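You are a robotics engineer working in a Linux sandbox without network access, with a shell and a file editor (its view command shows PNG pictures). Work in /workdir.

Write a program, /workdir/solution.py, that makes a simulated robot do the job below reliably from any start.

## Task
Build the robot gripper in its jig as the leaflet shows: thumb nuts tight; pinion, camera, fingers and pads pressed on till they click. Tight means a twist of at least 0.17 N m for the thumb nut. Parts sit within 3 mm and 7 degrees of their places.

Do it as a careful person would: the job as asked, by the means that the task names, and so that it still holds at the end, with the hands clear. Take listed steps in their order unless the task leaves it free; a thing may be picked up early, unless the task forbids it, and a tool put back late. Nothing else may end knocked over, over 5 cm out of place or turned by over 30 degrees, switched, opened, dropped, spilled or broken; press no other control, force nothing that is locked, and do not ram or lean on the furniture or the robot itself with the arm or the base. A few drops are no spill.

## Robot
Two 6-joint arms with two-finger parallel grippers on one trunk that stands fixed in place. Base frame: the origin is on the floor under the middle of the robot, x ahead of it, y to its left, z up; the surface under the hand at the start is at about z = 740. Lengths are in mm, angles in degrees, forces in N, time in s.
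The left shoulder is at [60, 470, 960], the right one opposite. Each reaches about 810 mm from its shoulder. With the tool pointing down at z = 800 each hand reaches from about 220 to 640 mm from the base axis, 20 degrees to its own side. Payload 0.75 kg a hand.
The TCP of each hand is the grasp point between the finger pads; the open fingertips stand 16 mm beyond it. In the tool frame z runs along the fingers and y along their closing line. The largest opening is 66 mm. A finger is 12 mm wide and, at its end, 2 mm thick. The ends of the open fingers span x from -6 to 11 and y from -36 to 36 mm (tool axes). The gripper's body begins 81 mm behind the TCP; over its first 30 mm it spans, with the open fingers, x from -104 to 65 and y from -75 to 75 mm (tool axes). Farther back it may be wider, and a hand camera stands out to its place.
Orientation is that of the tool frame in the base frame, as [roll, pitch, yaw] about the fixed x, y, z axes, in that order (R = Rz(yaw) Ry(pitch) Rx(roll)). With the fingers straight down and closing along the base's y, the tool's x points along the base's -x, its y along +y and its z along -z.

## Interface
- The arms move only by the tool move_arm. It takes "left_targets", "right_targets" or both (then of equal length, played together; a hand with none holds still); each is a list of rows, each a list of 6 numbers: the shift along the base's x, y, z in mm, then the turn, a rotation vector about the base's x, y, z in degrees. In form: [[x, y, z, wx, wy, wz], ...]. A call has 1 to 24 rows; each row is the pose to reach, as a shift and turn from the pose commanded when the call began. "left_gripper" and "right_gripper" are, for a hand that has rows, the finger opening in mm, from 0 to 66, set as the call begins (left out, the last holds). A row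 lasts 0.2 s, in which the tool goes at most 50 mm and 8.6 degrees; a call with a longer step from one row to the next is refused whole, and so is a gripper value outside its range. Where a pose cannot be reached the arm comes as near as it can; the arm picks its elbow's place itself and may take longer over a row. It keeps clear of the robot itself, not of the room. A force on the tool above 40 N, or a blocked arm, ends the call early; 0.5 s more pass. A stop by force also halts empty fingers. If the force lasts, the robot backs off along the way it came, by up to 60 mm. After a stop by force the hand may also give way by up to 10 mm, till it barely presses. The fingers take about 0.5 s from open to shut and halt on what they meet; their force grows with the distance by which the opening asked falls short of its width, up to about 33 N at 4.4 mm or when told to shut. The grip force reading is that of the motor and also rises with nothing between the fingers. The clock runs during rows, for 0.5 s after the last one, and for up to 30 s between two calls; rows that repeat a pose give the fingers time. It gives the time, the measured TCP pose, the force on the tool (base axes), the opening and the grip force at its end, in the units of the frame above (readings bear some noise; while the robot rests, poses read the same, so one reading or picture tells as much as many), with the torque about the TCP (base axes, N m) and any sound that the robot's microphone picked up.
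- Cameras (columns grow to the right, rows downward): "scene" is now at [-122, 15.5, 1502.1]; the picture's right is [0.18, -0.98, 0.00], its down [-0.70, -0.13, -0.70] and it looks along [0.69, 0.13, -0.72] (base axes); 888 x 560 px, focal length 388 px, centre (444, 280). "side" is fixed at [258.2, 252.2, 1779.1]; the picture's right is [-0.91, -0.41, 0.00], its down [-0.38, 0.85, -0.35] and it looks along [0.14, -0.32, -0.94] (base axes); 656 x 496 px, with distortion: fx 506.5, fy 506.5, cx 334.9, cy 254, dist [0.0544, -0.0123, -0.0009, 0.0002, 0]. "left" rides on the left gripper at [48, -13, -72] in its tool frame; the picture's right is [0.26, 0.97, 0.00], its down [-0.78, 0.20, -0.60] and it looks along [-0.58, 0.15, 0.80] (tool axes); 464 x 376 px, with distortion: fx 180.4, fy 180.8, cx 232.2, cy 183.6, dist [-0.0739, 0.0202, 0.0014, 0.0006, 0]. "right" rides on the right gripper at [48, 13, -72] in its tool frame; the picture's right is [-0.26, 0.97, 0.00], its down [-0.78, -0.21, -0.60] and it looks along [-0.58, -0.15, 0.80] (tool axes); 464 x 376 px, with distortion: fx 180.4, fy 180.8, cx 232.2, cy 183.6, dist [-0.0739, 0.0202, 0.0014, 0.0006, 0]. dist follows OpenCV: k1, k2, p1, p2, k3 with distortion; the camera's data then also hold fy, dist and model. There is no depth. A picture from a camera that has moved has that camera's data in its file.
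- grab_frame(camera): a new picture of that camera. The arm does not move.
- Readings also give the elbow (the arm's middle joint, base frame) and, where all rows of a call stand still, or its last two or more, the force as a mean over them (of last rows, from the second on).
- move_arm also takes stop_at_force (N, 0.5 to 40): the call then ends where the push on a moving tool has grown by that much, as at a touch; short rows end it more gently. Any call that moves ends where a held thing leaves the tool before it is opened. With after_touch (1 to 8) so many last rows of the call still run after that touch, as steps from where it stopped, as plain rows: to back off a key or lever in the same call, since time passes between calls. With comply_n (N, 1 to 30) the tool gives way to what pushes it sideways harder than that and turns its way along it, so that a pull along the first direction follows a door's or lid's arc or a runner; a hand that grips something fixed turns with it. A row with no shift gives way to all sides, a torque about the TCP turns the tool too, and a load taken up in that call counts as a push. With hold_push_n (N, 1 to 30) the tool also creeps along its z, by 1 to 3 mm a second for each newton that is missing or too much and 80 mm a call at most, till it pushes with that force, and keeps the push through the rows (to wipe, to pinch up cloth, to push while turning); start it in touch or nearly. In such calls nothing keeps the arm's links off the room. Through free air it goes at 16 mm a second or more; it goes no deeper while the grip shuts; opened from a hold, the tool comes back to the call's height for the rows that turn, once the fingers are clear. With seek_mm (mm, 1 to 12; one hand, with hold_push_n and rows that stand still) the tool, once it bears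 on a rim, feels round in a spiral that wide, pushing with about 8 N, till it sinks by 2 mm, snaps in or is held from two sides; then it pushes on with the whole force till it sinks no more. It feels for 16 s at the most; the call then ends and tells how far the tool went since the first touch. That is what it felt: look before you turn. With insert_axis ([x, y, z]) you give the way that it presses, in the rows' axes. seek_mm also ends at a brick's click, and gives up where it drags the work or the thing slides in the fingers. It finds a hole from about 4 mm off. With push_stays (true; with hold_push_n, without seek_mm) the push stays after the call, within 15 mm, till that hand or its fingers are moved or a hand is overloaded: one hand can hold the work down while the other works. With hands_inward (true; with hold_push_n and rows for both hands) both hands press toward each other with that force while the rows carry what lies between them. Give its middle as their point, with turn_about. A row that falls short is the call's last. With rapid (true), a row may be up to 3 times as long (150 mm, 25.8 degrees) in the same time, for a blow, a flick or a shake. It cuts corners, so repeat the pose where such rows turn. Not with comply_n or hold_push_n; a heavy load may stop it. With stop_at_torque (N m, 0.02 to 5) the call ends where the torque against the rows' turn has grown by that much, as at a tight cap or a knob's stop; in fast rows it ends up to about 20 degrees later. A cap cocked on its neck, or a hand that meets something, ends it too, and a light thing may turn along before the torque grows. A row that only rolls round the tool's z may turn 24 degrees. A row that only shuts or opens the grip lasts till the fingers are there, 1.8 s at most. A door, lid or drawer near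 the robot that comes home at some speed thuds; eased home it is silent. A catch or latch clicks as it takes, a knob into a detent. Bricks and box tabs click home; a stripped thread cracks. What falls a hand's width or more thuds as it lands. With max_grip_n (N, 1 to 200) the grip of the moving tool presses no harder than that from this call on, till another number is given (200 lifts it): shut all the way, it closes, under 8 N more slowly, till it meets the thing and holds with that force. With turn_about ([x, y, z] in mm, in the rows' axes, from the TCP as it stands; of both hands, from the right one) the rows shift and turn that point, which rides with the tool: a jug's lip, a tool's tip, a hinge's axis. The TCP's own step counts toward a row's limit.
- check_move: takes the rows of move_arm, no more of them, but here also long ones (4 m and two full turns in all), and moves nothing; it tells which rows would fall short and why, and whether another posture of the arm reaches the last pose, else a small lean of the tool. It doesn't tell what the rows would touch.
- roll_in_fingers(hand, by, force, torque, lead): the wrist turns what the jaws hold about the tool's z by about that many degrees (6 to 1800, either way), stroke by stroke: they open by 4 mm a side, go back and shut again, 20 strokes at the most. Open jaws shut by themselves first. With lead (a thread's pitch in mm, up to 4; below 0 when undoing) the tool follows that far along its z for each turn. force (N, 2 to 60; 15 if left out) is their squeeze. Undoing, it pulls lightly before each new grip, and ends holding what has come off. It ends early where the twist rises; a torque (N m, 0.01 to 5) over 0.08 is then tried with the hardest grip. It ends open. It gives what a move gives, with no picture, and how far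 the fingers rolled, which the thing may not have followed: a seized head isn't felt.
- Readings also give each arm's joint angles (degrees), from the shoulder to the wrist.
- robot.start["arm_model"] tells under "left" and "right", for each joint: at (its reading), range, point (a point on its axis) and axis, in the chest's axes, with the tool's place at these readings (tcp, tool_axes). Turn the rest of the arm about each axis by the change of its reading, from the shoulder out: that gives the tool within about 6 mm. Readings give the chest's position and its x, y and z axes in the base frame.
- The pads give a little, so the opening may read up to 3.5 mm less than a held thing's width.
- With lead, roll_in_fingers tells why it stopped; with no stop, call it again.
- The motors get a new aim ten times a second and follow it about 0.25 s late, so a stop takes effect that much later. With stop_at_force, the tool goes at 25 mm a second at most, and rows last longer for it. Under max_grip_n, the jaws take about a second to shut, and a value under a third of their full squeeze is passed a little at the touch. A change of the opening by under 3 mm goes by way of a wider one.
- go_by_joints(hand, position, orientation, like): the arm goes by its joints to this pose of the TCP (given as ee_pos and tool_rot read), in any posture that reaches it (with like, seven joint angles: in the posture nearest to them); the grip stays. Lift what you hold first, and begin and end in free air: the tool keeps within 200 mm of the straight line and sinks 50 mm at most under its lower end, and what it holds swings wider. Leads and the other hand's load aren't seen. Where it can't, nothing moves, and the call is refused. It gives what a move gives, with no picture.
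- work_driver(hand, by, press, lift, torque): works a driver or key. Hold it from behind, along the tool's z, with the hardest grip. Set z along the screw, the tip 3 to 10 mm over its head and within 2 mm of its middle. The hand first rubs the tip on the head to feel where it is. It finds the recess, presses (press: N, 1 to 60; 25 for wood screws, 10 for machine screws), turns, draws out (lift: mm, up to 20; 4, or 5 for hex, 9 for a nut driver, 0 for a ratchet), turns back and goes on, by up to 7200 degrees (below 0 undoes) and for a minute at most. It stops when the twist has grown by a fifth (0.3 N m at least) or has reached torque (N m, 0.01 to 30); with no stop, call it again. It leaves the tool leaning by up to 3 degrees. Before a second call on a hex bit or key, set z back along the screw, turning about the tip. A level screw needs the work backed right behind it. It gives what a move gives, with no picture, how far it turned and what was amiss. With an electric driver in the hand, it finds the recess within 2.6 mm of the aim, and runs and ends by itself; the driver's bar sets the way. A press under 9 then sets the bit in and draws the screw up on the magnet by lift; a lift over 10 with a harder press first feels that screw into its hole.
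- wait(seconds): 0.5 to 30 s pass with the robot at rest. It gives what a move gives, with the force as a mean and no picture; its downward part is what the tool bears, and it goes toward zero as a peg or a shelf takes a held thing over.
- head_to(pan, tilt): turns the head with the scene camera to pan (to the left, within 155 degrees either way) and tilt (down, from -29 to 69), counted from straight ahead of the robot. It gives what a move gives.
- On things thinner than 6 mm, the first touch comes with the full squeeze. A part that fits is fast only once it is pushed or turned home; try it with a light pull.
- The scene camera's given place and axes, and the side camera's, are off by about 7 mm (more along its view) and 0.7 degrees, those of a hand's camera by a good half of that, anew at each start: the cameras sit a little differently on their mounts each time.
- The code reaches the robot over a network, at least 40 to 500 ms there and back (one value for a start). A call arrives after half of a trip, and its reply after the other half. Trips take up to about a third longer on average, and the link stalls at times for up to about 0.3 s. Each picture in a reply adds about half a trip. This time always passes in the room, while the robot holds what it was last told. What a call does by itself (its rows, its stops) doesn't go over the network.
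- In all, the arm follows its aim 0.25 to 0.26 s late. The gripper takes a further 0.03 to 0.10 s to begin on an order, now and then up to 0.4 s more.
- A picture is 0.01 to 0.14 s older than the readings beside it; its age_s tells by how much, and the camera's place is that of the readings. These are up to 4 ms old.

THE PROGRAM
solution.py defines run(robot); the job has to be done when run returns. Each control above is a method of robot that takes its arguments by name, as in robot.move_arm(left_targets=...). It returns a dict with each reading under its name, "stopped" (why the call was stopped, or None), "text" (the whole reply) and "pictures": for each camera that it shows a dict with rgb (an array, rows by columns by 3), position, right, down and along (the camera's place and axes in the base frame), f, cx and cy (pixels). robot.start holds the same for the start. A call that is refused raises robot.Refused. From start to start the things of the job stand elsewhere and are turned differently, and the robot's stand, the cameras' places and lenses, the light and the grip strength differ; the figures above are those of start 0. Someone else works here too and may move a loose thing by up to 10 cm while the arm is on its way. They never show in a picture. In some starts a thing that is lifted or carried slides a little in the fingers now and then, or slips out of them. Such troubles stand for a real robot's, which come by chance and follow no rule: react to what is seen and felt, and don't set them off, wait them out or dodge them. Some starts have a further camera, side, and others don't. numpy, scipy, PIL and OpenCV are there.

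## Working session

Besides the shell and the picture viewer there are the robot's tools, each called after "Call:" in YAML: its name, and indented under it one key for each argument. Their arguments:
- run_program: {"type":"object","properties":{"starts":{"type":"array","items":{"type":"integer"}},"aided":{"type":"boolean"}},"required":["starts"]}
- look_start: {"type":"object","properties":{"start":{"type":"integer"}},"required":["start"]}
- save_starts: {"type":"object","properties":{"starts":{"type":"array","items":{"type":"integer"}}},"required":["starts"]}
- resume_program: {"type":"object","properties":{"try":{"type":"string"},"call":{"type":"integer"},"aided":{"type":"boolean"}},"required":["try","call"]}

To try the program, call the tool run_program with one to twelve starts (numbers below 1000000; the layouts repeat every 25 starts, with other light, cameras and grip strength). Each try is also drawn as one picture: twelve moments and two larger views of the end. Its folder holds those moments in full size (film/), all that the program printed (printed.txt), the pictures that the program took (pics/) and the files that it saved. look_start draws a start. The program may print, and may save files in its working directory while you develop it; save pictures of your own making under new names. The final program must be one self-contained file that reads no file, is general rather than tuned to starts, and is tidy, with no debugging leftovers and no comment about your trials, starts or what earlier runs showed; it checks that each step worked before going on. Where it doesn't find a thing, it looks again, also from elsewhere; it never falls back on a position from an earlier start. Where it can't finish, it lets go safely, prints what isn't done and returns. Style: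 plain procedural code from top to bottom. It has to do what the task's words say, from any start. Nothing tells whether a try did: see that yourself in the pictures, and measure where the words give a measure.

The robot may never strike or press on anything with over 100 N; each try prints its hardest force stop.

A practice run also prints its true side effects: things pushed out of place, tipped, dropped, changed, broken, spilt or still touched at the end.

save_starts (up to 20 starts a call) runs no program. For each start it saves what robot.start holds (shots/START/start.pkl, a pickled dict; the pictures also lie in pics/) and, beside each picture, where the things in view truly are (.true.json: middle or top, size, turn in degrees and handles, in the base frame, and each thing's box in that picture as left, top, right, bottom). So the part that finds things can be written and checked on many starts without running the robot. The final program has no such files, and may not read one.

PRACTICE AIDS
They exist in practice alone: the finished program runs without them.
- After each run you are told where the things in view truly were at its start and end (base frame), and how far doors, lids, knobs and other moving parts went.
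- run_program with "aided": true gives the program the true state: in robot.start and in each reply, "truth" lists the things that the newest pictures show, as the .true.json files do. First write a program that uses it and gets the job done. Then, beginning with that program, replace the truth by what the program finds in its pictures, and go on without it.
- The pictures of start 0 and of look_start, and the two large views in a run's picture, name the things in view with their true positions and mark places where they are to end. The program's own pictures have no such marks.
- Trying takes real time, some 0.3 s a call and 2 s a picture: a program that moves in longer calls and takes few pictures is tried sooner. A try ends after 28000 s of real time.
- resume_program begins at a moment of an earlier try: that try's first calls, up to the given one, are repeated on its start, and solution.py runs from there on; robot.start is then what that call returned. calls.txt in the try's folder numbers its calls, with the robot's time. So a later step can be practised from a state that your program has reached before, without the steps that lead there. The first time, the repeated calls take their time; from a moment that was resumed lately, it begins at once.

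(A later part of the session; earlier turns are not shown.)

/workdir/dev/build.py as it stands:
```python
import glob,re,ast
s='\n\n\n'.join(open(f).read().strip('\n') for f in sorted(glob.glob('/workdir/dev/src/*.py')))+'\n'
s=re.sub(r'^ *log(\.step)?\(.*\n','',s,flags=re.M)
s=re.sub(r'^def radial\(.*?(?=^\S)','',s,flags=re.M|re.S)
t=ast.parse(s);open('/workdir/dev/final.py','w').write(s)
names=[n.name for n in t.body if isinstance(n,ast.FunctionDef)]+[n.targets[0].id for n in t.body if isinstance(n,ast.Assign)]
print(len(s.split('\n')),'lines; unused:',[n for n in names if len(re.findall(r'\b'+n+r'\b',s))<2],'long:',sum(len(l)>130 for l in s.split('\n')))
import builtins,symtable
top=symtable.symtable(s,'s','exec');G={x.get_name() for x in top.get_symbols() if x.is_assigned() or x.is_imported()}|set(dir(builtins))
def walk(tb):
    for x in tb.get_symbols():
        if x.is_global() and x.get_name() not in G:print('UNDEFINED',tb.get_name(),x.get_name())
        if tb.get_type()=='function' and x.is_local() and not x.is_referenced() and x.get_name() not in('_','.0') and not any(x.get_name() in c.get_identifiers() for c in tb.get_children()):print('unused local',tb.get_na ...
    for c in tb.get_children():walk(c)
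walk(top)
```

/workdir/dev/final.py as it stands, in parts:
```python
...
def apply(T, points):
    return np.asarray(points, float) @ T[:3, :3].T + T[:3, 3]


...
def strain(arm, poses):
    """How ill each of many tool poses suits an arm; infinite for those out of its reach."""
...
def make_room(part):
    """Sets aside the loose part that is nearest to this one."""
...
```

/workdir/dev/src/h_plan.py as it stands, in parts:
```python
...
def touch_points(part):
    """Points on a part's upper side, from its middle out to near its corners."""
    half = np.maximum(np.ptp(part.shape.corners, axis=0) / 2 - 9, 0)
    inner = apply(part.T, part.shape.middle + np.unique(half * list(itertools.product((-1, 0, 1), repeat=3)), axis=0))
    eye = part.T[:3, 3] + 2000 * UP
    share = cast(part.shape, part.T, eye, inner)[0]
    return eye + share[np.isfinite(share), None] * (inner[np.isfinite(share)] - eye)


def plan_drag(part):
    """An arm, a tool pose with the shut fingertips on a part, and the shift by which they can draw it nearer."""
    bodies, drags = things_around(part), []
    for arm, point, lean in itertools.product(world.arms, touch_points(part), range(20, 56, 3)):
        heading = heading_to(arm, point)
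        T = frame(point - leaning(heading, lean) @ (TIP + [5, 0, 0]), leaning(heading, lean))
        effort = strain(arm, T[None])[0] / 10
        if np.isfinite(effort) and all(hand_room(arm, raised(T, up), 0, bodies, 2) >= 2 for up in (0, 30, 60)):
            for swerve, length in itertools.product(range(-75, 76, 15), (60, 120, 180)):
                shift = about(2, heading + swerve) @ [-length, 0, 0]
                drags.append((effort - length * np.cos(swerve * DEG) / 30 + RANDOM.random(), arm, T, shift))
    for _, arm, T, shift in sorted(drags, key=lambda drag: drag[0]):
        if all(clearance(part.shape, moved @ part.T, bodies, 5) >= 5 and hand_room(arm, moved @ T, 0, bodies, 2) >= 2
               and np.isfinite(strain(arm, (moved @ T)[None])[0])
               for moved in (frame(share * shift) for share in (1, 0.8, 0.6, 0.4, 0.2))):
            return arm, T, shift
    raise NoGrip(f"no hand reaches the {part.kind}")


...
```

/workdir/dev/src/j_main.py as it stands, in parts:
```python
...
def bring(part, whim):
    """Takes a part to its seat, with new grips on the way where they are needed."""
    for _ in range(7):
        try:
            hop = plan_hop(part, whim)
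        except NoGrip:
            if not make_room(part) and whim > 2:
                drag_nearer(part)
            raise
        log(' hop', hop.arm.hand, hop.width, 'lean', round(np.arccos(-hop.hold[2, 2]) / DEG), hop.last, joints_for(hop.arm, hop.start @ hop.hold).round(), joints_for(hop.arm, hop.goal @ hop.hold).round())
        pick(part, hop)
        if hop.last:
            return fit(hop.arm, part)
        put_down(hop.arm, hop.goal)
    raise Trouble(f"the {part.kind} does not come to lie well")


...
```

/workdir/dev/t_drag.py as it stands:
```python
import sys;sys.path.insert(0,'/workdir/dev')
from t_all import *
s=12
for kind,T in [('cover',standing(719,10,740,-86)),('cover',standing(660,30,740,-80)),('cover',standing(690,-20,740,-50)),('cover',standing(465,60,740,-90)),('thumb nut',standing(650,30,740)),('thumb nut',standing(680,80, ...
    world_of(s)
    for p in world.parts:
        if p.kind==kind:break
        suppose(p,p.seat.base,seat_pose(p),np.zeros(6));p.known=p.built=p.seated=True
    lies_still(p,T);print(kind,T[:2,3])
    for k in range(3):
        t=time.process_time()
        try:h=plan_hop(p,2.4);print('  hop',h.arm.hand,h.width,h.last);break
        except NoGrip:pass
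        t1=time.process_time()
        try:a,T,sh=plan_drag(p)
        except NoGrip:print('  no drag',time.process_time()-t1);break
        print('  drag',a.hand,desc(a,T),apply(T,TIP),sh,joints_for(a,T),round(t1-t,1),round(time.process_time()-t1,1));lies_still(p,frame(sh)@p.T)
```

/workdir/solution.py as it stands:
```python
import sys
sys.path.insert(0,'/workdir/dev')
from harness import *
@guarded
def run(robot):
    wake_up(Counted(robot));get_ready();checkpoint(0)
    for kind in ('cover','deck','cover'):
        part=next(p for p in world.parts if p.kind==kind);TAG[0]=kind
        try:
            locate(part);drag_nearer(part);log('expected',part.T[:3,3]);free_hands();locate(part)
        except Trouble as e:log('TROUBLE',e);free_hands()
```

Call:
run_program:
  starts: [13,9]
  aided: true

```text
start 13: the program ran to its end; ended at 449 s after 205 calls; force stops 0; side effects: none; picture: runs/035_start13/film.png
truly, at the start (base frame, mm): servo motor middle [428.0, 115.0, 767.0], turned -81.0 degrees; motor controller middle [415.0, 275.0, 760.0], turned -60.0 degrees; battery pack middle [339.0, 363.0, 760.0], turned -74.0 degrees; guide deck middle [573.0, 291.0, 751.0], turned -121.0 degrees; slotted cover middle [701.0, 315.0, 748.0], turned -93.0 degrees; orange rack bar middle [423.0, -163.0, 757.0], turned -106.0 degrees; steel roller middle [431.0, -94.0, 745.0], turned -55.0 degrees; cover spacer middle [627.0, -281.0, 746.0], turned -117.0 degrees; blue rack bar middle [390.0, -289.0, 757.0], turned -104.0 degrees; steel roller middle [469.0, -69.0, 745.0], turned -84.0 degrees; cover spacer middle [453.0, -299.0, 746.0], turned -112.0 degrees; brass pinion middle [442.0, 468.0, 745.0], turned -61.0 degrees; thumb nut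 middle [582.0, -120.0, 751.0], turned -92.0 degrees; thumb nut middle [573.0, -185.0, 751.0], turned -75.0 degrees; palm camera middle [660.0, -119.0, 749.0], turned -96.0 degrees; orange finger middle [568.0, -274.0, 770.0], turned -84.0 degrees
truly, at the end (base frame, mm): servo motor middle [428.0, 115.0, 767.0], turned -81.0 degrees; motor controller middle [415.0, 275.0, 760.0], turned -60.0 degrees; battery pack middle [339.0, 363.0, 760.0], turned -74.0 degrees; guide deck middle [486.0, 450.0, 751.0], turned -117.0 degrees; slotted cover middle [666.0, 440.0, 748.0], turned -122.0 degrees; orange rack bar middle [423.0, -163.0, 757.0], turned -106.0 degrees; steel roller middle [431.0, -94.0, 745.0], turned -55.0 degrees; cover spacer middle [627.0, -281.0, 746.0], turned -117.0 degrees; blue rack bar middle [390.0, -289.0, 757.0], turned -104.0 degrees; steel roller middle [469.0, -69.0, 745.0], turned -84.0 degrees; cover spacer middle [453.0, -299.0, 746.0], turned -112.0 degrees; brass pinion middle [442.0, 468.0, 745.0], turned -61.0 degrees; thumb nut middle [582.0, -120.0, 751.0], turned -92.0 degrees; thumb nut middle [573.0, -185.0, 751.0], turned -75.0 degrees; palm camera middle [660.0, -119.0, 749.0], turned -96.0 degrees; orange finger middle [568.0, -274.0, 770.0], turned -84.0 degrees

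start 9: the program ran to its end; ended at 423 s after 196 calls; force stops 0; side effects: none; picture: runs/035_start9/film.png
truly, at the start (base frame, mm): servo motor middle [397.0, 20.0, 767.0], turned -56.0 degrees; motor controller middle [311.0, 168.0, 760.0], turned -127.0 degrees; battery pack middle [401.0, 260.0, 760.0], turned -127.0 degrees; guide deck middle [550.0, 204.0, 751.0], turned -89.0 degrees; slotted cover middle [645.0, 237.0, 748.0], turned -97.0 degrees; orange rack bar middle [341.0, -203.0, 757.0], turned -96.0 degrees; steel roller middle [449.0, -251.0, 745.0], turned -65.0 degrees; cover spacer middle [575.0, -383.0, 746.0], turned -102.0 degrees; blue rack bar middle [464.0, -324.0, 757.0], turned -89.0 degrees; steel roller middle [511.0, -302.0, 745.0], turned -106.0 degrees; cover spacer middle [512.0, -339.0, 746.0], turned -103.0 degrees; brass pinion middle [439.0, 216.0, 745.0], turned -97.0 degrees; thumb nut middle [662.0, -187.0, 751.0], turned -62.0 degrees; thumb nut middle [616.0, -283.0, 751.0], turned -122.0 degrees; palm camera middle [611.0, -211.0, 749.0], turned -71.0 degrees; orange finger middle [565.0, -345.0, 770.0], turned -78.0 degrees
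truly, at the end (base frame, mm): servo motor middle [397.0, 20.0, 767.0], turned -56.0 degrees; motor controller middle [311.0, 168.0, 760.0], turned -127.0 degrees; battery pack middle [401.0, 260.0, 760.0], turned -127.0 degrees; guide deck middle [453.0, 356.0, 751.0], turned -81.0 degrees; slotted cover middle [645.0, 334.0, 748.0], turned 168.0 degrees; orange rack bar middle [341.0, -203.0, 757.0], turned -96.0 degrees; steel roller middle [449.0, -251.0, 745.0], turned -65.0 degrees; cover spacer middle [575.0, -383.0, 746.0], turned -102.0 degrees; blue rack bar middle [464.0, -324.0, 757.0], turned -89.0 degrees; steel roller middle [511.0, -302.0, 745.0], turned -106.0 degrees; cover spacer middle [512.0, -339.0, 746.0], turned -103.0 degrees; brass pinion middle [439.0, 216.0, 745.0], turned -97.0 degrees; thumb nut middle [662.0, -187.0, 751.0], turned -62.0 degrees; thumb nut middle [616.0, -283.0, 751.0], turned -122.0 degrees; palm camera middle [611.0, -211.0, 749.0], turned -71.0 degrees; orange finger middle [565.0, -345.0, 770.0], turned -78.0 degrees
```

```bash
cd /workdir && for s in 13 9; do dev/lg 035_start$s 100 900 | cut -c1-200; done
```

```text
[126] score spacer 0.87
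[126] score battery 0.86
[126] score orange pad 0.85
[126] score controller 0.85
[126] score cover 0.84
[126] score roller 0.83
[126] score thumb nut 0.83
[126] score blue rack 0.83
[126] score thumb nut 0.82
[126] score pinion 0.82
[126] score orange rack 0.81
[126] score palm camera 0.8
[126] score spacer 0.79
[126] score blue finger 0.79
[126] score orange finger 0.79
[126] score servo 0.78
[126] score deck 0.78
[126] score roller 0.77
[126] score blue pad 0.75
[126] CHECKPOINT 0 call 74
[172] score cover 0.75
[172] PART cover True [703.2 309.5 740. ] 87 0 [(701, 315, 748, -93)]
[189] lowered 8 [ 0.0 0.79 -1.48 -0.28 0.18 -0.1 ]
[204] dragged [-30.3 177.42 0. ] [-33.21 160.23 -0.81 -0.74 0.76 -1.53] [8.9, -3.4, 0.9]
[206] expected [672.6 486.87 740. ]
[220] score cover 0.76
[220] PART cover True [702.8 453.97 740. ] 57 0 [(700, 459, 748, -123)]
[230] score cover 0.78
[230] PART cover True [703.0 453.74 740. ] 57 0 [(700, 459, 748, -123)]
[245] score deck 0.75
[245] PART deck True [572.8 288.8 740. ] 61 0 [(570, 293, 751, -119)]
[273] lowered 10 [-2.5 0.53 -0.92 0.28 0.81 -0.13]
[286] dragged [-78.5 161.94 0. ] [-78.65 155.58 1.33 -0.36 0.09 -0.53] [9, -1.7, 4.6]
[288] expected [493.9 450.7 740. ]
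[304] score deck 0.78
[304] PART deck True [489.2 445.49 740. ] 63 0 [(486, 450, 751, -117)]
[323] score cover 0.81
[323] PART cover True [702.9 453.68 740. ] 57 0 [(700, 459, 748, -123)]
[337] lowered 4 [ 0.9 -0.06 -1.3 -0.19 -0.28 0.12]
[350] dragged [-158.1 -86.02 0. ] [-166.6 -83.12 -14.65 0.64 2.47 -0.08] [10.3, -3.3, -7.0]
[353] expected [544.8 367.61 740. ]
[367] PART cover False [580.5 398.99 767.34] -116 96 [(666, 440, 748, -122)]
[367] SURVEY
[429] score cover 0.82
[448] score cover 0.77
[448] PART cover True [668.9 435.63 740. ] 58 0 [(666, 440, 748, -122)]
[448] cpu 59
[109] score blue pad 0.86
[109] score battery 0.86
[109] score spacer 0.83
[109] score cover 0.83
[109] score controller 0.83
[109] score orange pad 0.83
[109] score thumb nut 0.81
[109] score blue rack 0.8
[109] score palm camera 0.8
[109] score thumb nut 0.8
[109] score orange finger 0.79
[109] score pinion 0.79
[109] score orange rack 0.78
[109] score deck 0.78
[109] score spacer 0.77
[109] score blue finger 0.77
[109] score roller 0.71
[109] score roller 0.71
[109] score servo 0.69
[109] CHECKPOINT 0 call 67
[148] score cover 0.73
[148] PART cover True [643.0 234.02 740. ] 82 0 [(645, 237, 748, -97)]
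[162] lowered 3 [ 0.7 -0.6 -1.17 0.1 0.15 -0.15]
[174] dragged [ -2.7 179.98 0. ] [ -8.5 168.06 -6.67 -0.06 0.72 -0.91] [13.6, -6.3, -0.6]
[176] expected [640.3 413.8 740. ]
[190] PART cover False [680. 382.5 770.3 ] -36 92 [(674, 328, 748, -131)]
[190] SURVEY
[246] score cover 0.75
[263] score cover 0.81
[263] PART cover True [671.7 324.07 740. ] 49 0 [(674, 328, 748, -131)]
[278] score deck 0.8
[278] PART deck True [548.8 199.95 740. ] 91 0 [(550, 204, 751, -89)]
[304] lowered 7 [ 0.1 0.18 -1.49 -0.26 0.03 0.14]
[316] dragged [-92.9 154.16 0. ] [-97.85 153.08 -5.08 0.26 0.73 -0.23] [7.4, -3.3, -1.9]
[318] expected [455.6 354.4 740. ]
[334] score deck 0.81
[334] PART deck True [452.9 352.32 740. ] 99 0 [(453, 356, 751, -81)]
[348] score cover 0.81
[348] PART cover True [671.9 324.1 740. ] 49 0 [(674, 328, 748, -131)]
[373] lowered 10 [-1.3 0.61 -1.45 0.03 0.24 -0.03]
[387] dragged [-114.4 138.93 0. ] [-121.36 130.37 -7.32 -0.28 1.6 -0.97] [9, -3.6, -3.6]
[389] expected [557.6 462.92 740. ]
[407] score cover 0.7
[407] PART cover True [646.1 328.59 740. ] 168 0 [(645, 334, 748, 168)]
[423] score cover 0.75
[423] PART cover True [643.4 330. 740. ] 168 0 [(645, 334, 748, 168)]
[423] cpu 59
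```

```bash
cd /workdir && dev/e <<'E'
rep('''    inner = apply(part.T, part.shape.middle + np.unique(half * list(itertools.product((-1, 0, 1), repeat=3)), axis=0))
''','''    grid = list(itertools.product((-1, -0.7, 0, 0.7, 1), (-1, 0, 1), (-1, 0, 1)))
    inner = apply(part.T, part.shape.middle + np.unique(half * grid, axis=0))
''')
rep('''        effort = strain(arm, T[None])[0] / 10
''','''        effort = strain(arm, T[None])[0] / 10 + np.linalg.norm(point - apply(part.T, part.shape.middle)) / 30
''')
rep('''            if not make_room(part) and whim > 2:
''','''            if not make_room(part) and whim > 2 and not part.at_seat:
''')
E
python dev/t_drag.py; python dev/build.py | grep -v "unused local"; awk 'length>120 {print FNR": "$0}' dev/final.py; python dev/t_dry.py 7; cp -r dev/src dev/src_036; cp dev/final.py solution.py; diff dev/final_034.py solution.py | grep -c '^[<>]'
```

```text
cover [719.  10.]
  no drag 0.10906634999999998
cover [660.  30.]
  drag left h-31l35 [669.81 106.   749.87] [  2.62 179.98   0.  ] [-30.67  68.7   37.61   0.06  38.9    1.32] 0.5 0.3
  hop left 58 True
cover [690. -20.]
  no drag 0.15069178400000016
cover [465.  60.]
  hop left 6 False
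thumb nut [650.  30.]
  no drag 0.8715542049999998
thumb nut [680.  80.]
  no drag 0.6667026639999989
thumb nut [680.   0.]
  no drag 0.2381130020000004
2360 lines; unused: ['run'] long: 0
7 gap [21, 'orange rack'] {'vp': 122, 'DETOUR False': 1} 61
59
```

Call:
run_program:
  starts: [200,201,202,204,205,209,214,215,217,220,223,224]
  aided: false

```text
start 200: the program ran to its end; ended at 2819 s after 1653 calls; force stops 0; side effects: none; picture: runs/036_start200/film.png
truly, at the start (base frame, mm): servo motor middle [377.0, 68.0, 767.0], turned -83.0 degrees; motor controller middle [520.0, 135.0, 760.0], turned -89.0 degrees; battery pack middle [360.0, 146.0, 760.0], turned -128.0 degrees; guide deck middle [544.0, 254.0, 751.0], turned -102.0 degrees; slotted cover middle [648.0, 208.0, 748.0], turned -83.0 degrees; orange rack bar middle [442.0, -244.0, 757.0], turned -125.0 degrees; steel roller middle [619.0, -246.0, 745.0], turned -91.0 degrees; cover spacer middle [559.0, -368.0, 746.0], turned -110.0 degrees; blue rack bar middle [362.0, -370.0, 757.0], turned -91.0 degrees; steel roller middle [448.0, -162.0, 745.0], turned -55.0 degrees; cover spacer middle [532.0, -406.0, 746.0], turned -93.0 degrees; brass pinion middle [473.0, 346.0, 745.0], turned -97.0 degrees; thumb nut middle [687.0, -183.0, 751.0], turned -85.0 degrees; thumb nut middle [556.0, -302.0, 751.0], turned -81.0 degrees; palm camera middle [685.0, -251.0, 749.0], turned -121.0 degrees; orange finger middle [577.0, -246.0, 770.0], turned -80.0 degrees
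truly, at the end (base frame, mm): servo motor middle [556.0, -55.0, 779.0], turned -90.0 degrees; motor controller middle [555.0, -99.0, 772.0], turned -90.0 degrees; battery pack middle [556.0, -15.0, 772.0], turned 90.0 degrees; guide deck middle [556.0, -66.0, 795.0], turned -90.0 degrees; slotted cover middle [556.0, -66.0, 816.0], turned -90.0 degrees; orange rack bar middle [561.0, -74.0, 813.0], turned -89.0 degrees; steel roller middle [532.0, -66.0, 801.0], turned -57.0 degrees; cover spacer middle [556.0, -138.0, 802.0], turned -70.0 degrees; blue rack bar middle [551.0, -54.0, 813.0], turned 90.0 degrees; steel roller middle [579.0, -65.0, 801.0], turned -134.0 degrees; cover spacer middle [556.0, 6.0, 802.0], turned -124.0 degrees; brass pinion middle [556.0, -65.0, 802.0], turned -176.0 degrees; thumb nut middle [556.0, -137.0, 827.0], turned -72.0 degrees; thumb nut middle [556.0, 7.0, 827.0], turned -95.0 degrees; palm camera middle [556.0, -66.0, 826.0], turned -71.0 degrees; orange finger middle [556.0, -102.0, 847.0], turned -89.0 degrees
Mishap: the roller is not in its seat.
A thumb nut is tight at 0.32 N m.
A thumb nut is tight at 0.29 N m.
The gripper is built.

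start 201: the program ran to its end; ended at 3249 s after 1746 calls; force stops 0; side effects: none; picture: runs/036_start201/film.png
truly, at the start (base frame, mm): servo motor middle [459.0, 154.0, 767.0], turned -80.0 degrees; motor controller middle [384.0, 152.0, 760.0], turned -71.0 degrees; battery pack middle [309.0, 188.0, 760.0], turned -101.0 degrees; guide deck middle [527.0, 198.0, 751.0], turned -93.0 degrees; slotted cover middle [653.0, 160.0, 748.0], turned -69.0 degrees; orange rack bar middle [316.0, -152.0, 757.0], turned -106.0 degrees; steel roller middle [404.0, -128.0, 745.0], turned -89.0 degrees; cover spacer middle [477.0, -328.0, 746.0], turned -84.0 degrees; blue rack bar middle [324.0, -309.0, 757.0], turned -101.0 degrees; steel roller middle [422.0, -299.0, 745.0], turned -93.0 degrees; cover spacer middle [498.0, -275.0, 746.0], turned -98.0 degrees; brass pinion middle [563.0, 360.0, 745.0], turned -77.0 degrees; thumb nut middle [683.0, -184.0, 751.0], turned -116.0 degrees; thumb nut middle [712.0, -237.0, 751.0], turned -86.0 degrees; palm camera middle [557.0, -267.0, 749.0], turned -96.0 degrees; orange finger middle [600.0, -257.0, 770.0], turned -102.0 degrees
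truly, at the end (base frame, mm): motor controller middle [554.0, -99.0, 772.0], turned -90.0 degrees; battery pack middle [554.0, -15.0, 772.0], turned -90.0 degrees; guide deck middle [555.0, -65.0, 795.0], turned -89.0 degrees; slotted cover middle [555.0, -66.0, 816.0], turned -90.0 degrees; orange rack bar middle [560.0, -74.0, 813.0], turned -89.0 degrees; steel roller middle [578.0, -65.0, 801.0], turned -77.0 degrees; cover spacer middle [555.0, -137.0, 802.0], turned -30.0 degrees; blue rack bar middle [550.0, -55.0, 813.0], turned 91.0 degrees; steel roller middle [531.0, -66.0, 801.0], turned -169.0 degrees; cover spacer middle [554.0, 6.0, 802.0], turned -140.0 degrees; brass pinion middle [554.0, -65.0, 802.0], turned -34.0 degrees; thumb nut middle [555.0, -138.0, 827.0], turned -98.0 degrees; thumb nut middle [555.0, 6.0, 827.0], turned -42.0 degrees; palm camera middle [555.0, -66.0, 826.0], turned -23.0 degrees; orange finger middle [555.0, -102.0, 847.0], turned -88.0 degrees; blue finger middle [554.0, -27.0, 847.0], turned 90.0 degrees
Mishap: the pinion was not gripped.
A thumb nut is tight at 0.28 N m.
A thumb nut is tight at 0.38 N m.
The gripper is built.

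start 202: the program ran to its end; ended at 3105 s after 1842 calls; force stops 0; side effects: none; picture: runs/036_start202/film.png
truly, at the start (base frame, mm): servo motor middle [414.0, 158.0, 767.0], turned -106.0 degrees; motor controller middle [397.0, 218.0, 760.0], turned -85.0 degrees; battery pack middle [346.0, 275.0, 760.0], turned -74.0 degrees; guide deck middle [522.0, 162.0, 751.0], turned -87.0 degrees; slotted cover middle [660.0, 248.0, 748.0], turned -108.0 degrees; orange rack bar middle [316.0, -204.0, 757.0], turned -62.0 degrees; steel roller middle [417.0, -122.0, 745.0], turned -59.0 degrees; cover spacer middle [634.0, -319.0, 746.0], turned -77.0 degrees; blue rack bar middle [453.0, -366.0, 757.0], turned -111.0 degrees; steel roller middle [453.0, -212.0, 745.0], turned -79.0 degrees; cover spacer middle [510.0, -418.0, 746.0], turned -115.0 degrees; brass pinion middle [561.0, 316.0, 745.0], turned -110.0 degrees; thumb nut middle [667.0, -127.0, 751.0], turned -58.0 degrees; thumb nut middle [557.0, -254.0, 751.0], turned -67.0 degrees; palm camera middle [619.0, -220.0, 749.0], turned -106.0 degrees; orange finger middle [579.0, -385.0, 770.0], turned -92.0 degrees
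truly, at the end (base frame, mm): servo motor middle [556.0, -54.0, 779.0], turned -90.0 degrees; motor controller middle [555.0, -98.0, 772.0], turned 90.0 degrees; battery pack middle [555.0, -14.0, 772.0], turned 90.0 degrees; guide deck middle [555.0, -65.0, 795.0], turned -90.0 degrees; slotted cover middle [555.0, -65.0, 816.0], turned -90.0 degrees; orange rack bar middle [561.0, -74.0, 813.0], turned -90.0 degrees; steel roller middle [579.0, -65.0, 801.0], turned -54.0 degrees; cover spacer middle [555.0, 8.0, 802.0], turned -98.0 degrees; blue rack bar middle [551.0, -53.0, 813.0], turned 90.0 degrees; steel roller middle [532.0, -65.0, 801.0], turned -147.0 degrees; cover spacer middle [555.0, -137.0, 802.0], turned -79.0 degrees; brass pinion middle [556.0, -64.0, 802.0], turned -130.0 degrees; thumb nut middle [555.0, -136.0, 827.0], turned -74.0 degrees; thumb nut middle [556.0, 8.0, 827.0], turned -100.0 degrees; palm camera middle [555.0, -65.0, 826.0], turned -77.0 degrees; orange finger middle [556.0, -102.0, 847.0], turned -90.0 degrees
Mishap: the controller did not find its place.
A thumb nut is tight at 0.35 N m.
A thumb nut is tight at 0.38 N m.
The gripper is built.

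start 204: the program ran to its end; ended at 3464 s after 1717 calls; force stops 0; side effects: none; picture: runs/036_start204/film.png
truly, at the start (base frame, mm): servo motor middle [457.0, 126.0, 767.0], turned -106.0 degrees; motor controller middle [397.0, 169.0, 760.0], turned -116.0 degrees; battery pack middle [368.0, 274.0, 760.0], turned -82.0 degrees; guide deck middle [524.0, 155.0, 751.0], turned -90.0 degrees; slotted cover middle [669.0, 223.0, 748.0], turned -129.0 degrees; orange rack bar middle [433.0, -240.0, 757.0], turned -94.0 degrees; steel roller middle [559.0, -258.0, 745.0], turned -103.0 degrees; cover spacer middle [639.0, -367.0, 746.0], turned -85.0 degrees; blue rack bar middle [369.0, -382.0, 757.0], turned -105.0 degrees; steel roller middle [381.0, -216.0, 745.0], turned -89.0 degrees; cover spacer middle [422.0, -405.0, 746.0], turned -58.0 degrees; brass pinion middle [510.0, 281.0, 745.0], turned -123.0 degrees; thumb nut middle [658.0, -177.0, 751.0], turned -106.0 degrees; thumb nut middle [604.0, -290.0, 751.0], turned -125.0 degrees; palm camera middle [653.0, -223.0, 749.0], turned -95.0 degrees; orange finger middle [598.0, -352.0, 770.0], turned -127.0 degrees
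truly, at the end (base frame, mm): servo motor middle [555.0, -55.0, 779.0], turned -90.0 degrees; motor controller middle [555.0, -99.0, 772.0], turned 90.0 degrees; battery pack middle [555.0, -16.0, 772.0], turned -90.0 degrees; guide deck middle [555.0, -65.0, 795.0], turned -90.0 degrees; slotted cover middle [554.0, -65.0, 816.0], turned -90.0 degrees; orange rack bar middle [560.0, -75.0, 813.0], turned -91.0 degrees; steel roller middle [532.0, -65.0, 801.0], turned -145.0 degrees; cover spacer middle [554.0, -138.0, 802.0], turned -16.0 degrees; blue rack bar middle [550.0, -54.0, 813.0], turned 91.0 degrees; steel roller middle [578.0, -65.0, 801.0], turned -153.0 degrees; cover spacer middle [554.0, 7.0, 802.0], turned -91.0 degrees; brass pinion middle [555.0, -65.0, 802.0], turned -113.0 degrees; thumb nut middle [554.0, 6.0, 827.0], turned -114.0 degrees; thumb nut middle [554.0, -138.0, 827.0], turned -96.0 degrees; palm camera middle [554.0, -65.0, 826.0], turned -46.0 degrees; orange finger middle [555.0, -103.0, 847.0], turned -90.0 degrees
Mishap: the roller did not find its place.
Mishap: the cover slipped out.
A thumb nut is tight at 0.32 N m.
A thumb nut is tight at 0.32 N m.
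The gripper is built.

start 205: the program ran to its end; ended at 2797 s after 1585 calls; force stops 0; side effects: none; picture: runs/036_start205/film.png
truly, at the start (base frame, mm): servo motor middle [403.0, 216.0, 767.0], turned -92.0 degrees; motor controller middle [346.0, 225.0, 760.0], turned -86.0 degrees; battery pack middle [357.0, 379.0, 760.0], turned -54.0 degrees; guide deck middle [532.0, 265.0, 751.0], turned -79.0 degrees; slotted cover middle [658.0, 312.0, 748.0], turned -92.0 degrees; orange rack bar middle [399.0, -111.0, 757.0], turned -91.0 degrees; steel roller middle [480.0, -156.0, 745.0], turned -87.0 degrees; cover spacer middle [470.0, -187.0, 746.0], turned -103.0 degrees; blue rack bar middle [335.0, -148.0, 757.0], turned -100.0 degrees; steel roller middle [528.0, -157.0, 745.0], turned -98.0 degrees; cover spacer middle [544.0, -311.0, 746.0], turned -95.0 degrees; brass pinion middle [563.0, 426.0, 745.0], turned -59.0 degrees; thumb nut middle [467.0, -62.0, 751.0], turned -93.0 degrees; thumb nut middle [609.0, -121.0, 751.0], turned -93.0 degrees; palm camera middle [658.0, -142.0, 749.0], turned -113.0 degrees; orange finger middle [571.0, -200.0, 770.0], turned -95.0 degrees
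truly, at the end (base frame, mm): servo motor middle [556.0, 45.0, 779.0], turned -90.0 degrees; motor controller middle [556.0, 1.0, 772.0], turned -90.0 degrees; battery pack middle [556.0, 85.0, 772.0], turned 90.0 degrees; guide deck middle [556.0, 35.0, 795.0], turned -90.0 degrees; slotted cover middle [556.0, 36.0, 816.0], turned -90.0 degrees; orange rack bar middle [561.0, 25.0, 813.0], turned -90.0 degrees; steel roller middle [580.0, 35.0, 801.0], turned -68.0 degrees; cover spacer middle [556.0, -37.0, 802.0], turned -129.0 degrees; blue rack bar middle [551.0, 45.0, 813.0], turned 90.0 degrees; steel roller middle [533.0, 35.0, 801.0], turned -63.0 degrees; cover spacer middle [556.0, 107.0, 802.0], turned -101.0 degrees; brass pinion middle [556.0, 35.0, 802.0], turned -144.0 degrees; thumb nut middle [555.0, 107.0, 827.0], turned -73.0 degrees; thumb nut middle [556.0, -37.0, 827.0], turned -94.0 degrees; palm camera middle [556.0, 36.0, 826.0], turned -72.0 degrees; orange finger middle [556.0, -3.0, 847.0], turned -90.0 degrees
A thumb nut is tight at 0.33 N m.
A thumb nut is tight at 0.29 N m.
The gripper is built.

start 209: the program ran to its end; ended at 3242 s after 1715 calls; force stops 0; side effects: none; picture: runs/036_start209/film.png
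truly, at the start (base frame, mm): servo motor middle [397.0, 20.0, 767.0], turned -56.0 degrees; motor controller middle [311.0, 168.0, 760.0], turned -127.0 degrees; battery pack middle [401.0, 260.0, 760.0], turned -127.0 degrees; guide deck middle [550.0, 204.0, 751.0], turned -89.0 degrees; slotted cover middle [645.0, 237.0, 748.0], turned -97.0 degrees; orange rack bar middle [341.0, -203.0, 757.0], turned -96.0 degrees; steel roller middle [449.0, -251.0, 745.0], turned -65.0 degrees; cover spacer middle [575.0, -383.0, 746.0], turned -102.0 degrees; blue rack bar middle [464.0, -324.0, 757.0], turned -89.0 degrees; steel roller middle [511.0, -302.0, 745.0], turned -106.0 degrees; cover spacer middle [512.0, -339.0, 746.0], turned -103.0 degrees; brass pinion middle [439.0, 216.0, 745.0], turned -97.0 degrees; thumb nut middle [662.0, -187.0, 751.0], turned -62.0 degrees; thumb nut middle [616.0, -283.0, 751.0], turned -122.0 degrees; palm camera middle [611.0, -211.0, 749.0], turned -71.0 degrees; orange finger middle [565.0, -345.0, 770.0], turned -78.0 degrees
truly, at the end (base frame, mm): servo motor middle [555.0, -56.0, 779.0], turned -91.0 degrees; motor controller middle [555.0, -99.0, 772.0], turned -91.0 degrees; battery pack middle [556.0, -16.0, 772.0], turned -90.0 degrees; guide deck middle [555.0, -66.0, 795.0], turned -90.0 degrees; slotted cover middle [555.0, -66.0, 816.0], turned -90.0 degrees; orange rack bar middle [560.0, -75.0, 813.0], turned -90.0 degrees; steel roller middle [531.0, -66.0, 801.0], turned -157.0 degrees; cover spacer middle [555.0, -138.0, 802.0], turned 155.0 degrees; blue rack bar middle [550.0, -56.0, 813.0], turned 89.0 degrees; steel roller middle [578.0, -66.0, 801.0], turned -168.0 degrees; cover spacer middle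 [555.0, 7.0, 802.0], turned -134.0 degrees; brass pinion middle [555.0, -66.0, 802.0], turned -128.0 degrees; thumb nut middle [555.0, -137.0, 827.0], turned -82.0 degrees; thumb nut middle [556.0, 7.0, 827.0], turned -29.0 degrees; palm camera middle [555.0, -66.0, 826.0], turned -70.0 degrees; orange finger middle [555.0, -103.0, 847.0], turned -90.0 degrees
Mishap: the battery slipped out.
Mishap: the pinion did not find its place.
Mishap: the cover slipped out.
A thumb nut is tight at 0.35 N m.
A thumb nut is tight at 0.31 N m.
The gripper is built.

start 214: the program ran to its end; ended at 3028 s after 1749 calls; force stops 0; side effects: none; picture: runs/036_start214/film.png
truly, at the start (base frame, mm): servo motor middle [378.0, 212.0, 767.0], turned -124.0 degrees; motor controller middle [319.0, 264.0, 760.0], turned -91.0 degrees; battery pack middle [551.0, 432.0, 760.0], turned -61.0 degrees; guide deck middle [537.0, 273.0, 751.0], turned -97.0 degrees; slotted cover middle [668.0, 294.0, 748.0], turned -72.0 degrees; orange rack bar middle [349.0, -69.0, 757.0], turned -67.0 degrees; steel roller middle [402.0, -85.0, 745.0], turned -88.0 degrees; cover spacer middle [617.0, -235.0, 746.0], turned -58.0 degrees; blue rack bar middle [473.0, -164.0, 757.0], turned -100.0 degrees; steel roller middle [402.0, -121.0, 745.0], turned -80.0 degrees; cover spacer middle [415.0, -271.0, 746.0], turned -62.0 degrees; brass pinion middle [453.0, 447.0, 745.0], turned -106.0 degrees; thumb nut middle [568.0, -150.0, 751.0], turned -78.0 degrees; thumb nut middle [615.0, -134.0, 751.0], turned -67.0 degrees; palm camera middle [668.0, -125.0, 749.0], turned -94.0 degrees; orange finger middle [570.0, -220.0, 770.0], turned -71.0 degrees
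truly, at the end (base frame, mm): servo motor middle [556.0, 44.0, 779.0], turned -90.0 degrees; motor controller middle [555.0, 0.0, 772.0], turned 90.0 degrees; battery pack middle [556.0, 85.0, 772.0], turned 91.0 degrees; guide deck middle [555.0, 35.0, 795.0], turned -90.0 degrees; slotted cover middle [556.0, 35.0, 816.0], turned -90.0 degrees; orange rack bar middle [561.0, 25.0, 813.0], turned -89.0 degrees; steel roller middle [579.0, 35.0, 801.0], turned -28.0 degrees; cover spacer middle [556.0, -38.0, 802.0], turned -69.0 degrees; blue rack bar middle [551.0, 45.0, 813.0], turned 90.0 degrees; steel roller middle [532.0, 35.0, 801.0], turned -20.0 degrees; cover spacer middle [556.0, 106.0, 802.0], turned -17.0 degrees; brass pinion middle [556.0, 34.0, 802.0], turned 168.0 degrees; thumb nut middle [556.0, 107.0, 827.0], turned -90.0 degrees; thumb nut middle [556.0, -37.0, 827.0], turned -36.0 degrees; palm camera middle [556.0, 35.0, 826.0], turned -76.0 degrees; orange finger middle [556.0, -3.0, 847.0], turned -89.0 degrees
A thumb nut is tight at 0.25 N m.
A thumb nut is tight at 0.26 N m.
The gripper is built.

start 215: the program ran to its end; ended at 3179 s after 1569 calls; force stops 0; side effects: none; picture: runs/036_start215/film.png
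truly, at the start (base frame, mm): servo motor middle [340.0, 93.0, 767.0], turned -122.0 degrees; motor controller middle [404.0, 207.0, 760.0], turned -72.0 degrees; battery pack middle [337.0, 263.0, 760.0], turned -115.0 degrees; guide deck middle [537.0, 335.0, 751.0], turned -96.0 degrees; slotted cover middle [636.0, 258.0, 748.0], turned -89.0 degrees; orange rack bar middle [371.0, -132.0, 757.0], turned -58.0 degrees; steel roller middle [486.0, -164.0, 745.0], turned -101.0 degrees; cover spacer middle [615.0, -261.0, 746.0], turned -119.0 degrees; blue rack bar middle [405.0, -261.0, 757.0], turned -122.0 degrees; steel roller middle [572.0, -240.0, 745.0], turned -63.0 degrees; cover spacer middle [619.0, -210.0, 746.0], turned -124.0 degrees; brass pinion middle [370.0, 455.0, 745.0], turned -114.0 degrees; thumb nut middle [456.0, -59.0, 751.0], turned -82.0 degrees; thumb nut middle [572.0, -172.0, 751.0], turned -77.0 degrees; palm camera middle [649.0, -119.0, 749.0], turned -92.0 degrees; orange finger middle [620.0, -169.0, 770.0], turned -80.0 degrees
truly, at the end (base frame, mm): motor controller middle [556.0, 1.0, 772.0], turned 90.0 degrees; battery pack middle [556.0, 85.0, 772.0], turned 90.0 degrees; guide deck middle [556.0, 35.0, 795.0], turned 90.0 degrees; slotted cover middle [555.0, 35.0, 816.0], turned -90.0 degrees; orange rack bar middle [561.0, 25.0, 813.0], turned -90.0 degrees; steel roller middle [579.0, 35.0, 801.0], turned -73.0 degrees; cover spacer middle [555.0, 107.0, 802.0], turned 174.0 degrees; blue rack bar middle [551.0, 45.0, 813.0], turned 91.0 degrees; steel roller middle [532.0, 34.0, 801.0], turned -91.0 degrees; cover spacer middle [556.0, -37.0, 802.0], turned -115.0 degrees; brass pinion middle [556.0,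 35.0, 802.0], turned 134.0 degrees; thumb nut middle [556.0, -37.0, 827.0], turned -42.0 degrees; thumb nut middle [555.0, 107.0, 827.0], turned -98.0 degrees; palm camera middle [555.0, 35.0, 826.0], turned -91.0 degrees; orange finger middle [556.0, -3.0, 847.0], turned -89.0 degrees; blue finger middle [556.0, 73.0, 847.0], turned 90.0 degrees
A thumb nut is tight at 0.35 N m.
A thumb nut is tight at 0.26 N m.
The gripper is built.

start 217: the program ran to its end; ended at 2786 s after 1552 calls; force stops 0; side effects: none; picture: runs/036_start217/film.png
truly, at the start (base frame, mm): servo motor middle [434.0, 206.0, 767.0], turned -80.0 degrees; motor controller middle [394.0, 267.0, 760.0], turned -75.0 degrees; battery pack middle [349.0, 379.0, 760.0], turned -55.0 degrees; guide deck middle [512.0, 309.0, 751.0], turned -92.0 degrees; slotted cover middle [629.0, 332.0, 748.0], turned -91.0 degrees; orange rack bar middle [361.0, -73.0, 757.0], turned -53.0 degrees; steel roller middle [601.0, -162.0, 745.0], turned -91.0 degrees; cover spacer middle [569.0, -252.0, 746.0], turned -95.0 degrees; blue rack bar middle [388.0, -270.0, 757.0], turned -96.0 degrees; steel roller middle [471.0, -185.0, 745.0], turned -75.0 degrees; cover spacer middle [502.0, -236.0, 746.0], turned -82.0 degrees; brass pinion middle [447.0, 335.0, 745.0], turned -129.0 degrees; thumb nut middle [576.0, -117.0, 751.0], turned -94.0 degrees; thumb nut middle [553.0, -208.0, 751.0], turned -107.0 degrees; palm camera middle [634.0, -126.0, 749.0], turned -85.0 degrees; orange finger middle [561.0, -288.0, 770.0], turned -91.0 degrees
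truly, at the end (base frame, mm): servo motor middle [556.0, 45.0, 779.0], turned -90.0 degrees; motor controller middle [555.0, 1.0, 772.0], turned 90.0 degrees; battery pack middle [556.0, 86.0, 772.0], turned 90.0 degrees; guide deck middle [556.0, 35.0, 795.0], turned 90.0 degrees; slotted cover middle [555.0, 35.0, 816.0], turned -91.0 degrees; orange rack bar middle [561.0, 25.0, 813.0], turned -91.0 degrees; steel roller middle [532.0, 35.0, 801.0], turned -60.0 degrees; cover spacer middle [555.0, -36.0, 802.0], turned 7.0 degrees; blue rack bar middle [550.0, 46.0, 813.0], turned 90.0 degrees; steel roller middle [579.0, 35.0, 801.0], turned 3.0 degrees; cover spacer middle [556.0, 108.0, 802.0], turned -63.0 degrees; brass pinion middle [556.0, 35.0, 802.0], turned 160.0 degrees; thumb nut middle [555.0, -37.0, 827.0], turned -53.0 degrees; thumb nut middle [556.0, 107.0, 827.0], turned -98.0 degrees; palm camera middle [555.0, 35.0, 826.0], turned -46.0 degrees; orange finger middle [555.0, -3.0, 847.0], turned -90.0 degrees
A thumb nut is tight at 0.31 N m.
A thumb nut is tight at 0.31 N m.
The gripper is built.

start 220: the program ran to its end; ended at 3042 s after 1701 calls; force stops 0; side effects: none; picture: runs/036_start220/film.png
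truly, at the start (base frame, mm): servo motor middle [427.0, 183.0, 767.0], turned -104.0 degrees; motor controller middle [334.0, 190.0, 760.0], turned -62.0 degrees; battery pack middle [321.0, 252.0, 760.0], turned -84.0 degrees; guide deck middle [521.0, 300.0, 751.0], turned -99.0 degrees; slotted cover middle [627.0, 255.0, 748.0], turned -92.0 degrees; orange rack bar middle [459.0, -169.0, 757.0], turned -57.0 degrees; steel roller middle [397.0, -94.0, 745.0], turned -58.0 degrees; cover spacer middle [422.0, -275.0, 746.0], turned -59.0 degrees; blue rack bar middle [308.0, -175.0, 757.0], turned -112.0 degrees; steel roller middle [514.0, -182.0, 745.0], turned -88.0 degrees; cover spacer middle [635.0, -269.0, 746.0], turned -92.0 degrees; brass pinion middle [518.0, 440.0, 745.0], turned -124.0 degrees; thumb nut middle [467.0, -92.0, 751.0], turned -64.0 degrees; thumb nut middle [573.0, -211.0, 751.0], turned -111.0 degrees; palm camera middle [647.0, -39.0, 749.0], turned -76.0 degrees; orange finger middle [609.0, -146.0, 770.0], turned -58.0 degrees
truly, at the end (base frame, mm): servo motor middle [556.0, 45.0, 779.0], turned -90.0 degrees; motor controller middle [555.0, 0.0, 772.0], turned 90.0 degrees; battery pack middle [556.0, 85.0, 772.0], turned 90.0 degrees; guide deck middle [555.0, 35.0, 795.0], turned -90.0 degrees; slotted cover middle [555.0, 35.0, 816.0], turned -90.0 degrees; orange rack bar middle [561.0, 25.0, 813.0], turned -90.0 degrees; steel roller middle [579.0, 36.0, 801.0], turned 10.0 degrees; cover spacer middle [555.0, 107.0, 802.0], turned 48.0 degrees; blue rack bar middle [551.0, 45.0, 813.0], turned 90.0 degrees; steel roller middle [532.0, 35.0, 801.0], turned -127.0 degrees; cover spacer middle [555.0, -37.0,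 802.0], turned -46.0 degrees; brass pinion middle [556.0, 35.0, 802.0], turned 166.0 degrees; thumb nut middle [555.0, -37.0, 827.0], turned -25.0 degrees; thumb nut middle [555.0, 107.0, 827.0], turned -82.0 degrees; palm camera middle [555.0, 35.0, 826.0], turned -39.0 degrees; orange finger middle [556.0, -3.0, 847.0], turned -89.0 degrees
Mishap: no grip brings the palm camera to its place.
A thumb nut is tight at 0.25 N m.
A thumb nut is tight at 0.36 N m.
The gripper is built.

start 223: the program ran to its end; ended at 6415 s after 3489 calls; force stops 20, the hardest at 40 N; side effects: none; picture: runs/036_start223/film.png
truly, at the start (base frame, mm): servo motor middle [389.0, 113.0, 767.0], turned -94.0 degrees; motor controller middle [335.0, 206.0, 760.0], turned -105.0 degrees; battery pack middle [440.0, 386.0, 760.0], turned -116.0 degrees; guide deck middle [555.0, 333.0, 751.0], turned -78.0 degrees; slotted cover middle [697.0, 338.0, 748.0], turned -99.0 degrees; orange rack bar middle [346.0, -70.0, 757.0], turned -120.0 degrees; steel roller middle [458.0, -46.0, 745.0], turned -62.0 degrees; cover spacer middle [505.0, -181.0, 746.0], turned -107.0 degrees; blue rack bar middle [340.0, -262.0, 757.0], turned -86.0 degrees; steel roller middle [442.0, -195.0, 745.0], turned -105.0 degrees; cover spacer middle [486.0, -295.0, 746.0], turned -69.0 degrees; brass pinion middle [361.0, 463.0, 745.0], turned -109.0 degrees; thumb nut middle [468.0, -98.0, 751.0], turned -68.0 degrees; thumb nut middle [577.0, -130.0, 751.0], turned -76.0 degrees; palm camera middle [659.0, -159.0, 749.0], turned -79.0 degrees; orange finger middle [600.0, -173.0, 770.0], turned -85.0 degrees
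truly, at the end (base frame, mm): servo motor middle [556.0, 45.0, 779.0], turned -90.0 degrees; motor controller middle [556.0, 0.0, 772.0], turned 90.0 degrees; battery pack middle [555.0, 85.0, 772.0], turned 89.0 degrees; guide deck middle [555.0, 35.0, 795.0], turned -90.0 degrees; slotted cover middle [555.0, 35.0, 816.0], turned -90.0 degrees; orange rack bar middle [465.0, 24.0, 752.0], turned 74.0 degrees; steel roller middle [532.0, 34.0, 801.0], turned 13.0 degrees; cover spacer middle [555.0, 106.0, 802.0], turned -38.0 degrees; blue rack bar middle [551.0, 40.0, 813.0], turned 90.0 degrees; steel roller middle [579.0, 35.0, 801.0], turned -82.0 degrees; cover spacer middle [556.0, -37.0, 802.0], turned -179.0 degrees; brass pinion middle [556.0, 35.0, 802.0], turned 127.0 degrees; thumb nut middle [556.0, -38.0, 827.0], turned -27.0 degrees; thumb nut middle [556.0, 106.0, 827.0], turned -117.0 degrees; palm camera middle [555.0, 35.0, 826.0], turned 50.0 degrees; orange finger middle [557.0, -2.0, 846.0], turned -90.0 degrees
Mishap: the cover slipped out.
Mishap: the cover did not stay where it was put.
Mishap: the thumb nut slipped out.
A thumb nut is tight at 0.31 N m.
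A thumb nut is tight at 0.36 N m.
Mishap: the orange finger is not in its seat.
Mishap: the orange finger is nowhere to be seen.
Mishap: the orange finger is nowhere to be seen.
Mishap: the orange finger is nowhere to be seen.
Mishap: the orange finger is nowhere to be seen.
Mishap: the orange finger is nowhere to be seen.
Mishap: the orange finger is nowhere to be seen.
Mishap: the orange finger is nowhere to be seen.
Mishap: the orange finger is nowhere to be seen.
Mishap: the orange finger is nowhere to be seen.
Mishap: the orange finger did not find its place.
Mishap: the orange finger did not find its place.
Stopped: the orange finger did not find its place. Not done: orange finger, blue pad, orange pad

start 224: the program ran to its end; ended at 3322 s after 2006 calls; force stops 0; side effects: none; picture: runs/036_start224/film.png
truly, at the start (base frame, mm): servo motor middle [428.0, 174.0, 767.0], turned -72.0 degrees; motor controller middle [435.0, 262.0, 760.0], turned -91.0 degrees; battery pack middle [395.0, 406.0, 760.0], turned -121.0 degrees; guide deck middle [540.0, 307.0, 751.0], turned -83.0 degrees; slotted cover middle [647.0, 344.0, 748.0], turned -84.0 degrees; orange rack bar middle [416.0, -142.0, 757.0], turned -117.0 degrees; steel roller middle [494.0, -146.0, 745.0], turned -112.0 degrees; cover spacer middle [485.0, -258.0, 746.0], turned -127.0 degrees; blue rack bar middle [320.0, -250.0, 757.0], turned -117.0 degrees; steel roller middle [594.0, -216.0, 745.0], turned -59.0 degrees; cover spacer middle [502.0, -193.0, 746.0], turned -114.0 degrees; brass pinion middle [494.0, 426.0, 745.0], turned -77.0 degrees; thumb nut middle [551.0, -148.0, 751.0], turned -103.0 degrees; thumb nut middle [605.0, -153.0, 751.0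], turned -98.0 degrees; palm camera middle [644.0, -97.0, 749.0], turned -117.0 degrees; orange finger middle [592.0, -263.0, 770.0], turned -121.0 degrees
truly, at the end (base frame, mm): motor controller middle [555.0, 1.0, 772.0], turned -90.0 degrees; battery pack middle [555.0, 85.0, 772.0], turned 91.0 degrees; guide deck middle [556.0, 36.0, 795.0], turned -90.0 degrees; slotted cover middle [556.0, 36.0, 816.0], turned -90.0 degrees; orange rack bar middle [561.0, 25.0, 813.0], turned -90.0 degrees; steel roller middle [532.0, 36.0, 801.0], turned -178.0 degrees; cover spacer middle [555.0, -36.0, 802.0], turned -160.0 degrees; blue rack bar middle [550.0, 45.0, 813.0], turned 90.0 degrees; steel roller middle [579.0, 36.0, 801.0], turned 164.0 degrees; cover spacer middle [556.0, 107.0, 802.0], turned -19.0 degrees; brass pinion middle [556.0, 36.0, 802.0], turned -161.0 degrees; thumb nut middle [556.0, 108.0, 827.0], turned -115.0 degrees; thumb nut middle [555.0, -36.0, 827.0], turned 24.0 degrees; palm camera middle [556.0, 36.0, 826.0], turned -97.0 degrees; orange finger middle [556.0, -3.0, 847.0], turned -90.0 degrees; blue finger middle [555.0, 73.0, 847.0], turned 89.0 degrees
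Mishap: the roller did not find its place.
A thumb nut is tight at 0.23 N m.
Mishap: the thumb nut did not find its place.
A thumb nut is tight at 0.31 N m.
The gripper is built.
```

```bash
cd /workdir && cp solution.py dev/final_036.py; grep -n go_by_joints runs/036_start223/calls.txt | cut -d: -f2 | awk '{printf "%s@%s ", $1,$2}'; echo; for d in runs/03[46]_*; do echo -n "$(grep -c go_by_joints $d/calls.txt) "; done; cat runs/036_start223/pics/$(ls runs/036_start223/pics | grep json | sed -n 200p)
```

```text
2@1.4 6@5.9 763@1331.7 765@1337.3 999@1772.6 1069@1904.5 1682@3112.9 1693@3127.8 1704@3142.7 1711@3148.9 1728@3171.1 1741@3184.7 1775@3226.5 1821@3284.3 3248@6069.6 3259@6083.7 3272@6103.1 3279@6109.8 3298@6138.7 3300@6142.9 3311@6157.6 3319@6168.3 3337@6195.6 3348@6209.7 3360@6225.1 3370@6238.5 3372@6242.5 3379@6249.3 3396@6276.1 3403@6282.8 3422@6314.5 3429@6321.7 3448@6351.2 3455@6357.3 3474@6388.2 3478@6391.2 
2 2 2 2 2 2 4 2 2 2 2 2 2 2 2 4 2 6 2 2 2 2 36 4 {"position": [568.3, 144.4, 983.0], "right": [-0.9694, -0.1533, 0.1919], "down": [-0.2031, 0.9398, -0.2749], "along": [-0.1382, -0.3055, -0.9421], "f": 180.4, "cx": 232.2, "cy": 183.6, "fy": 180.8, "dist": [-0.0739, 0.0202, 0.0014, 0.0006, 0], "model": "radial", "age_s": 0.041}
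```

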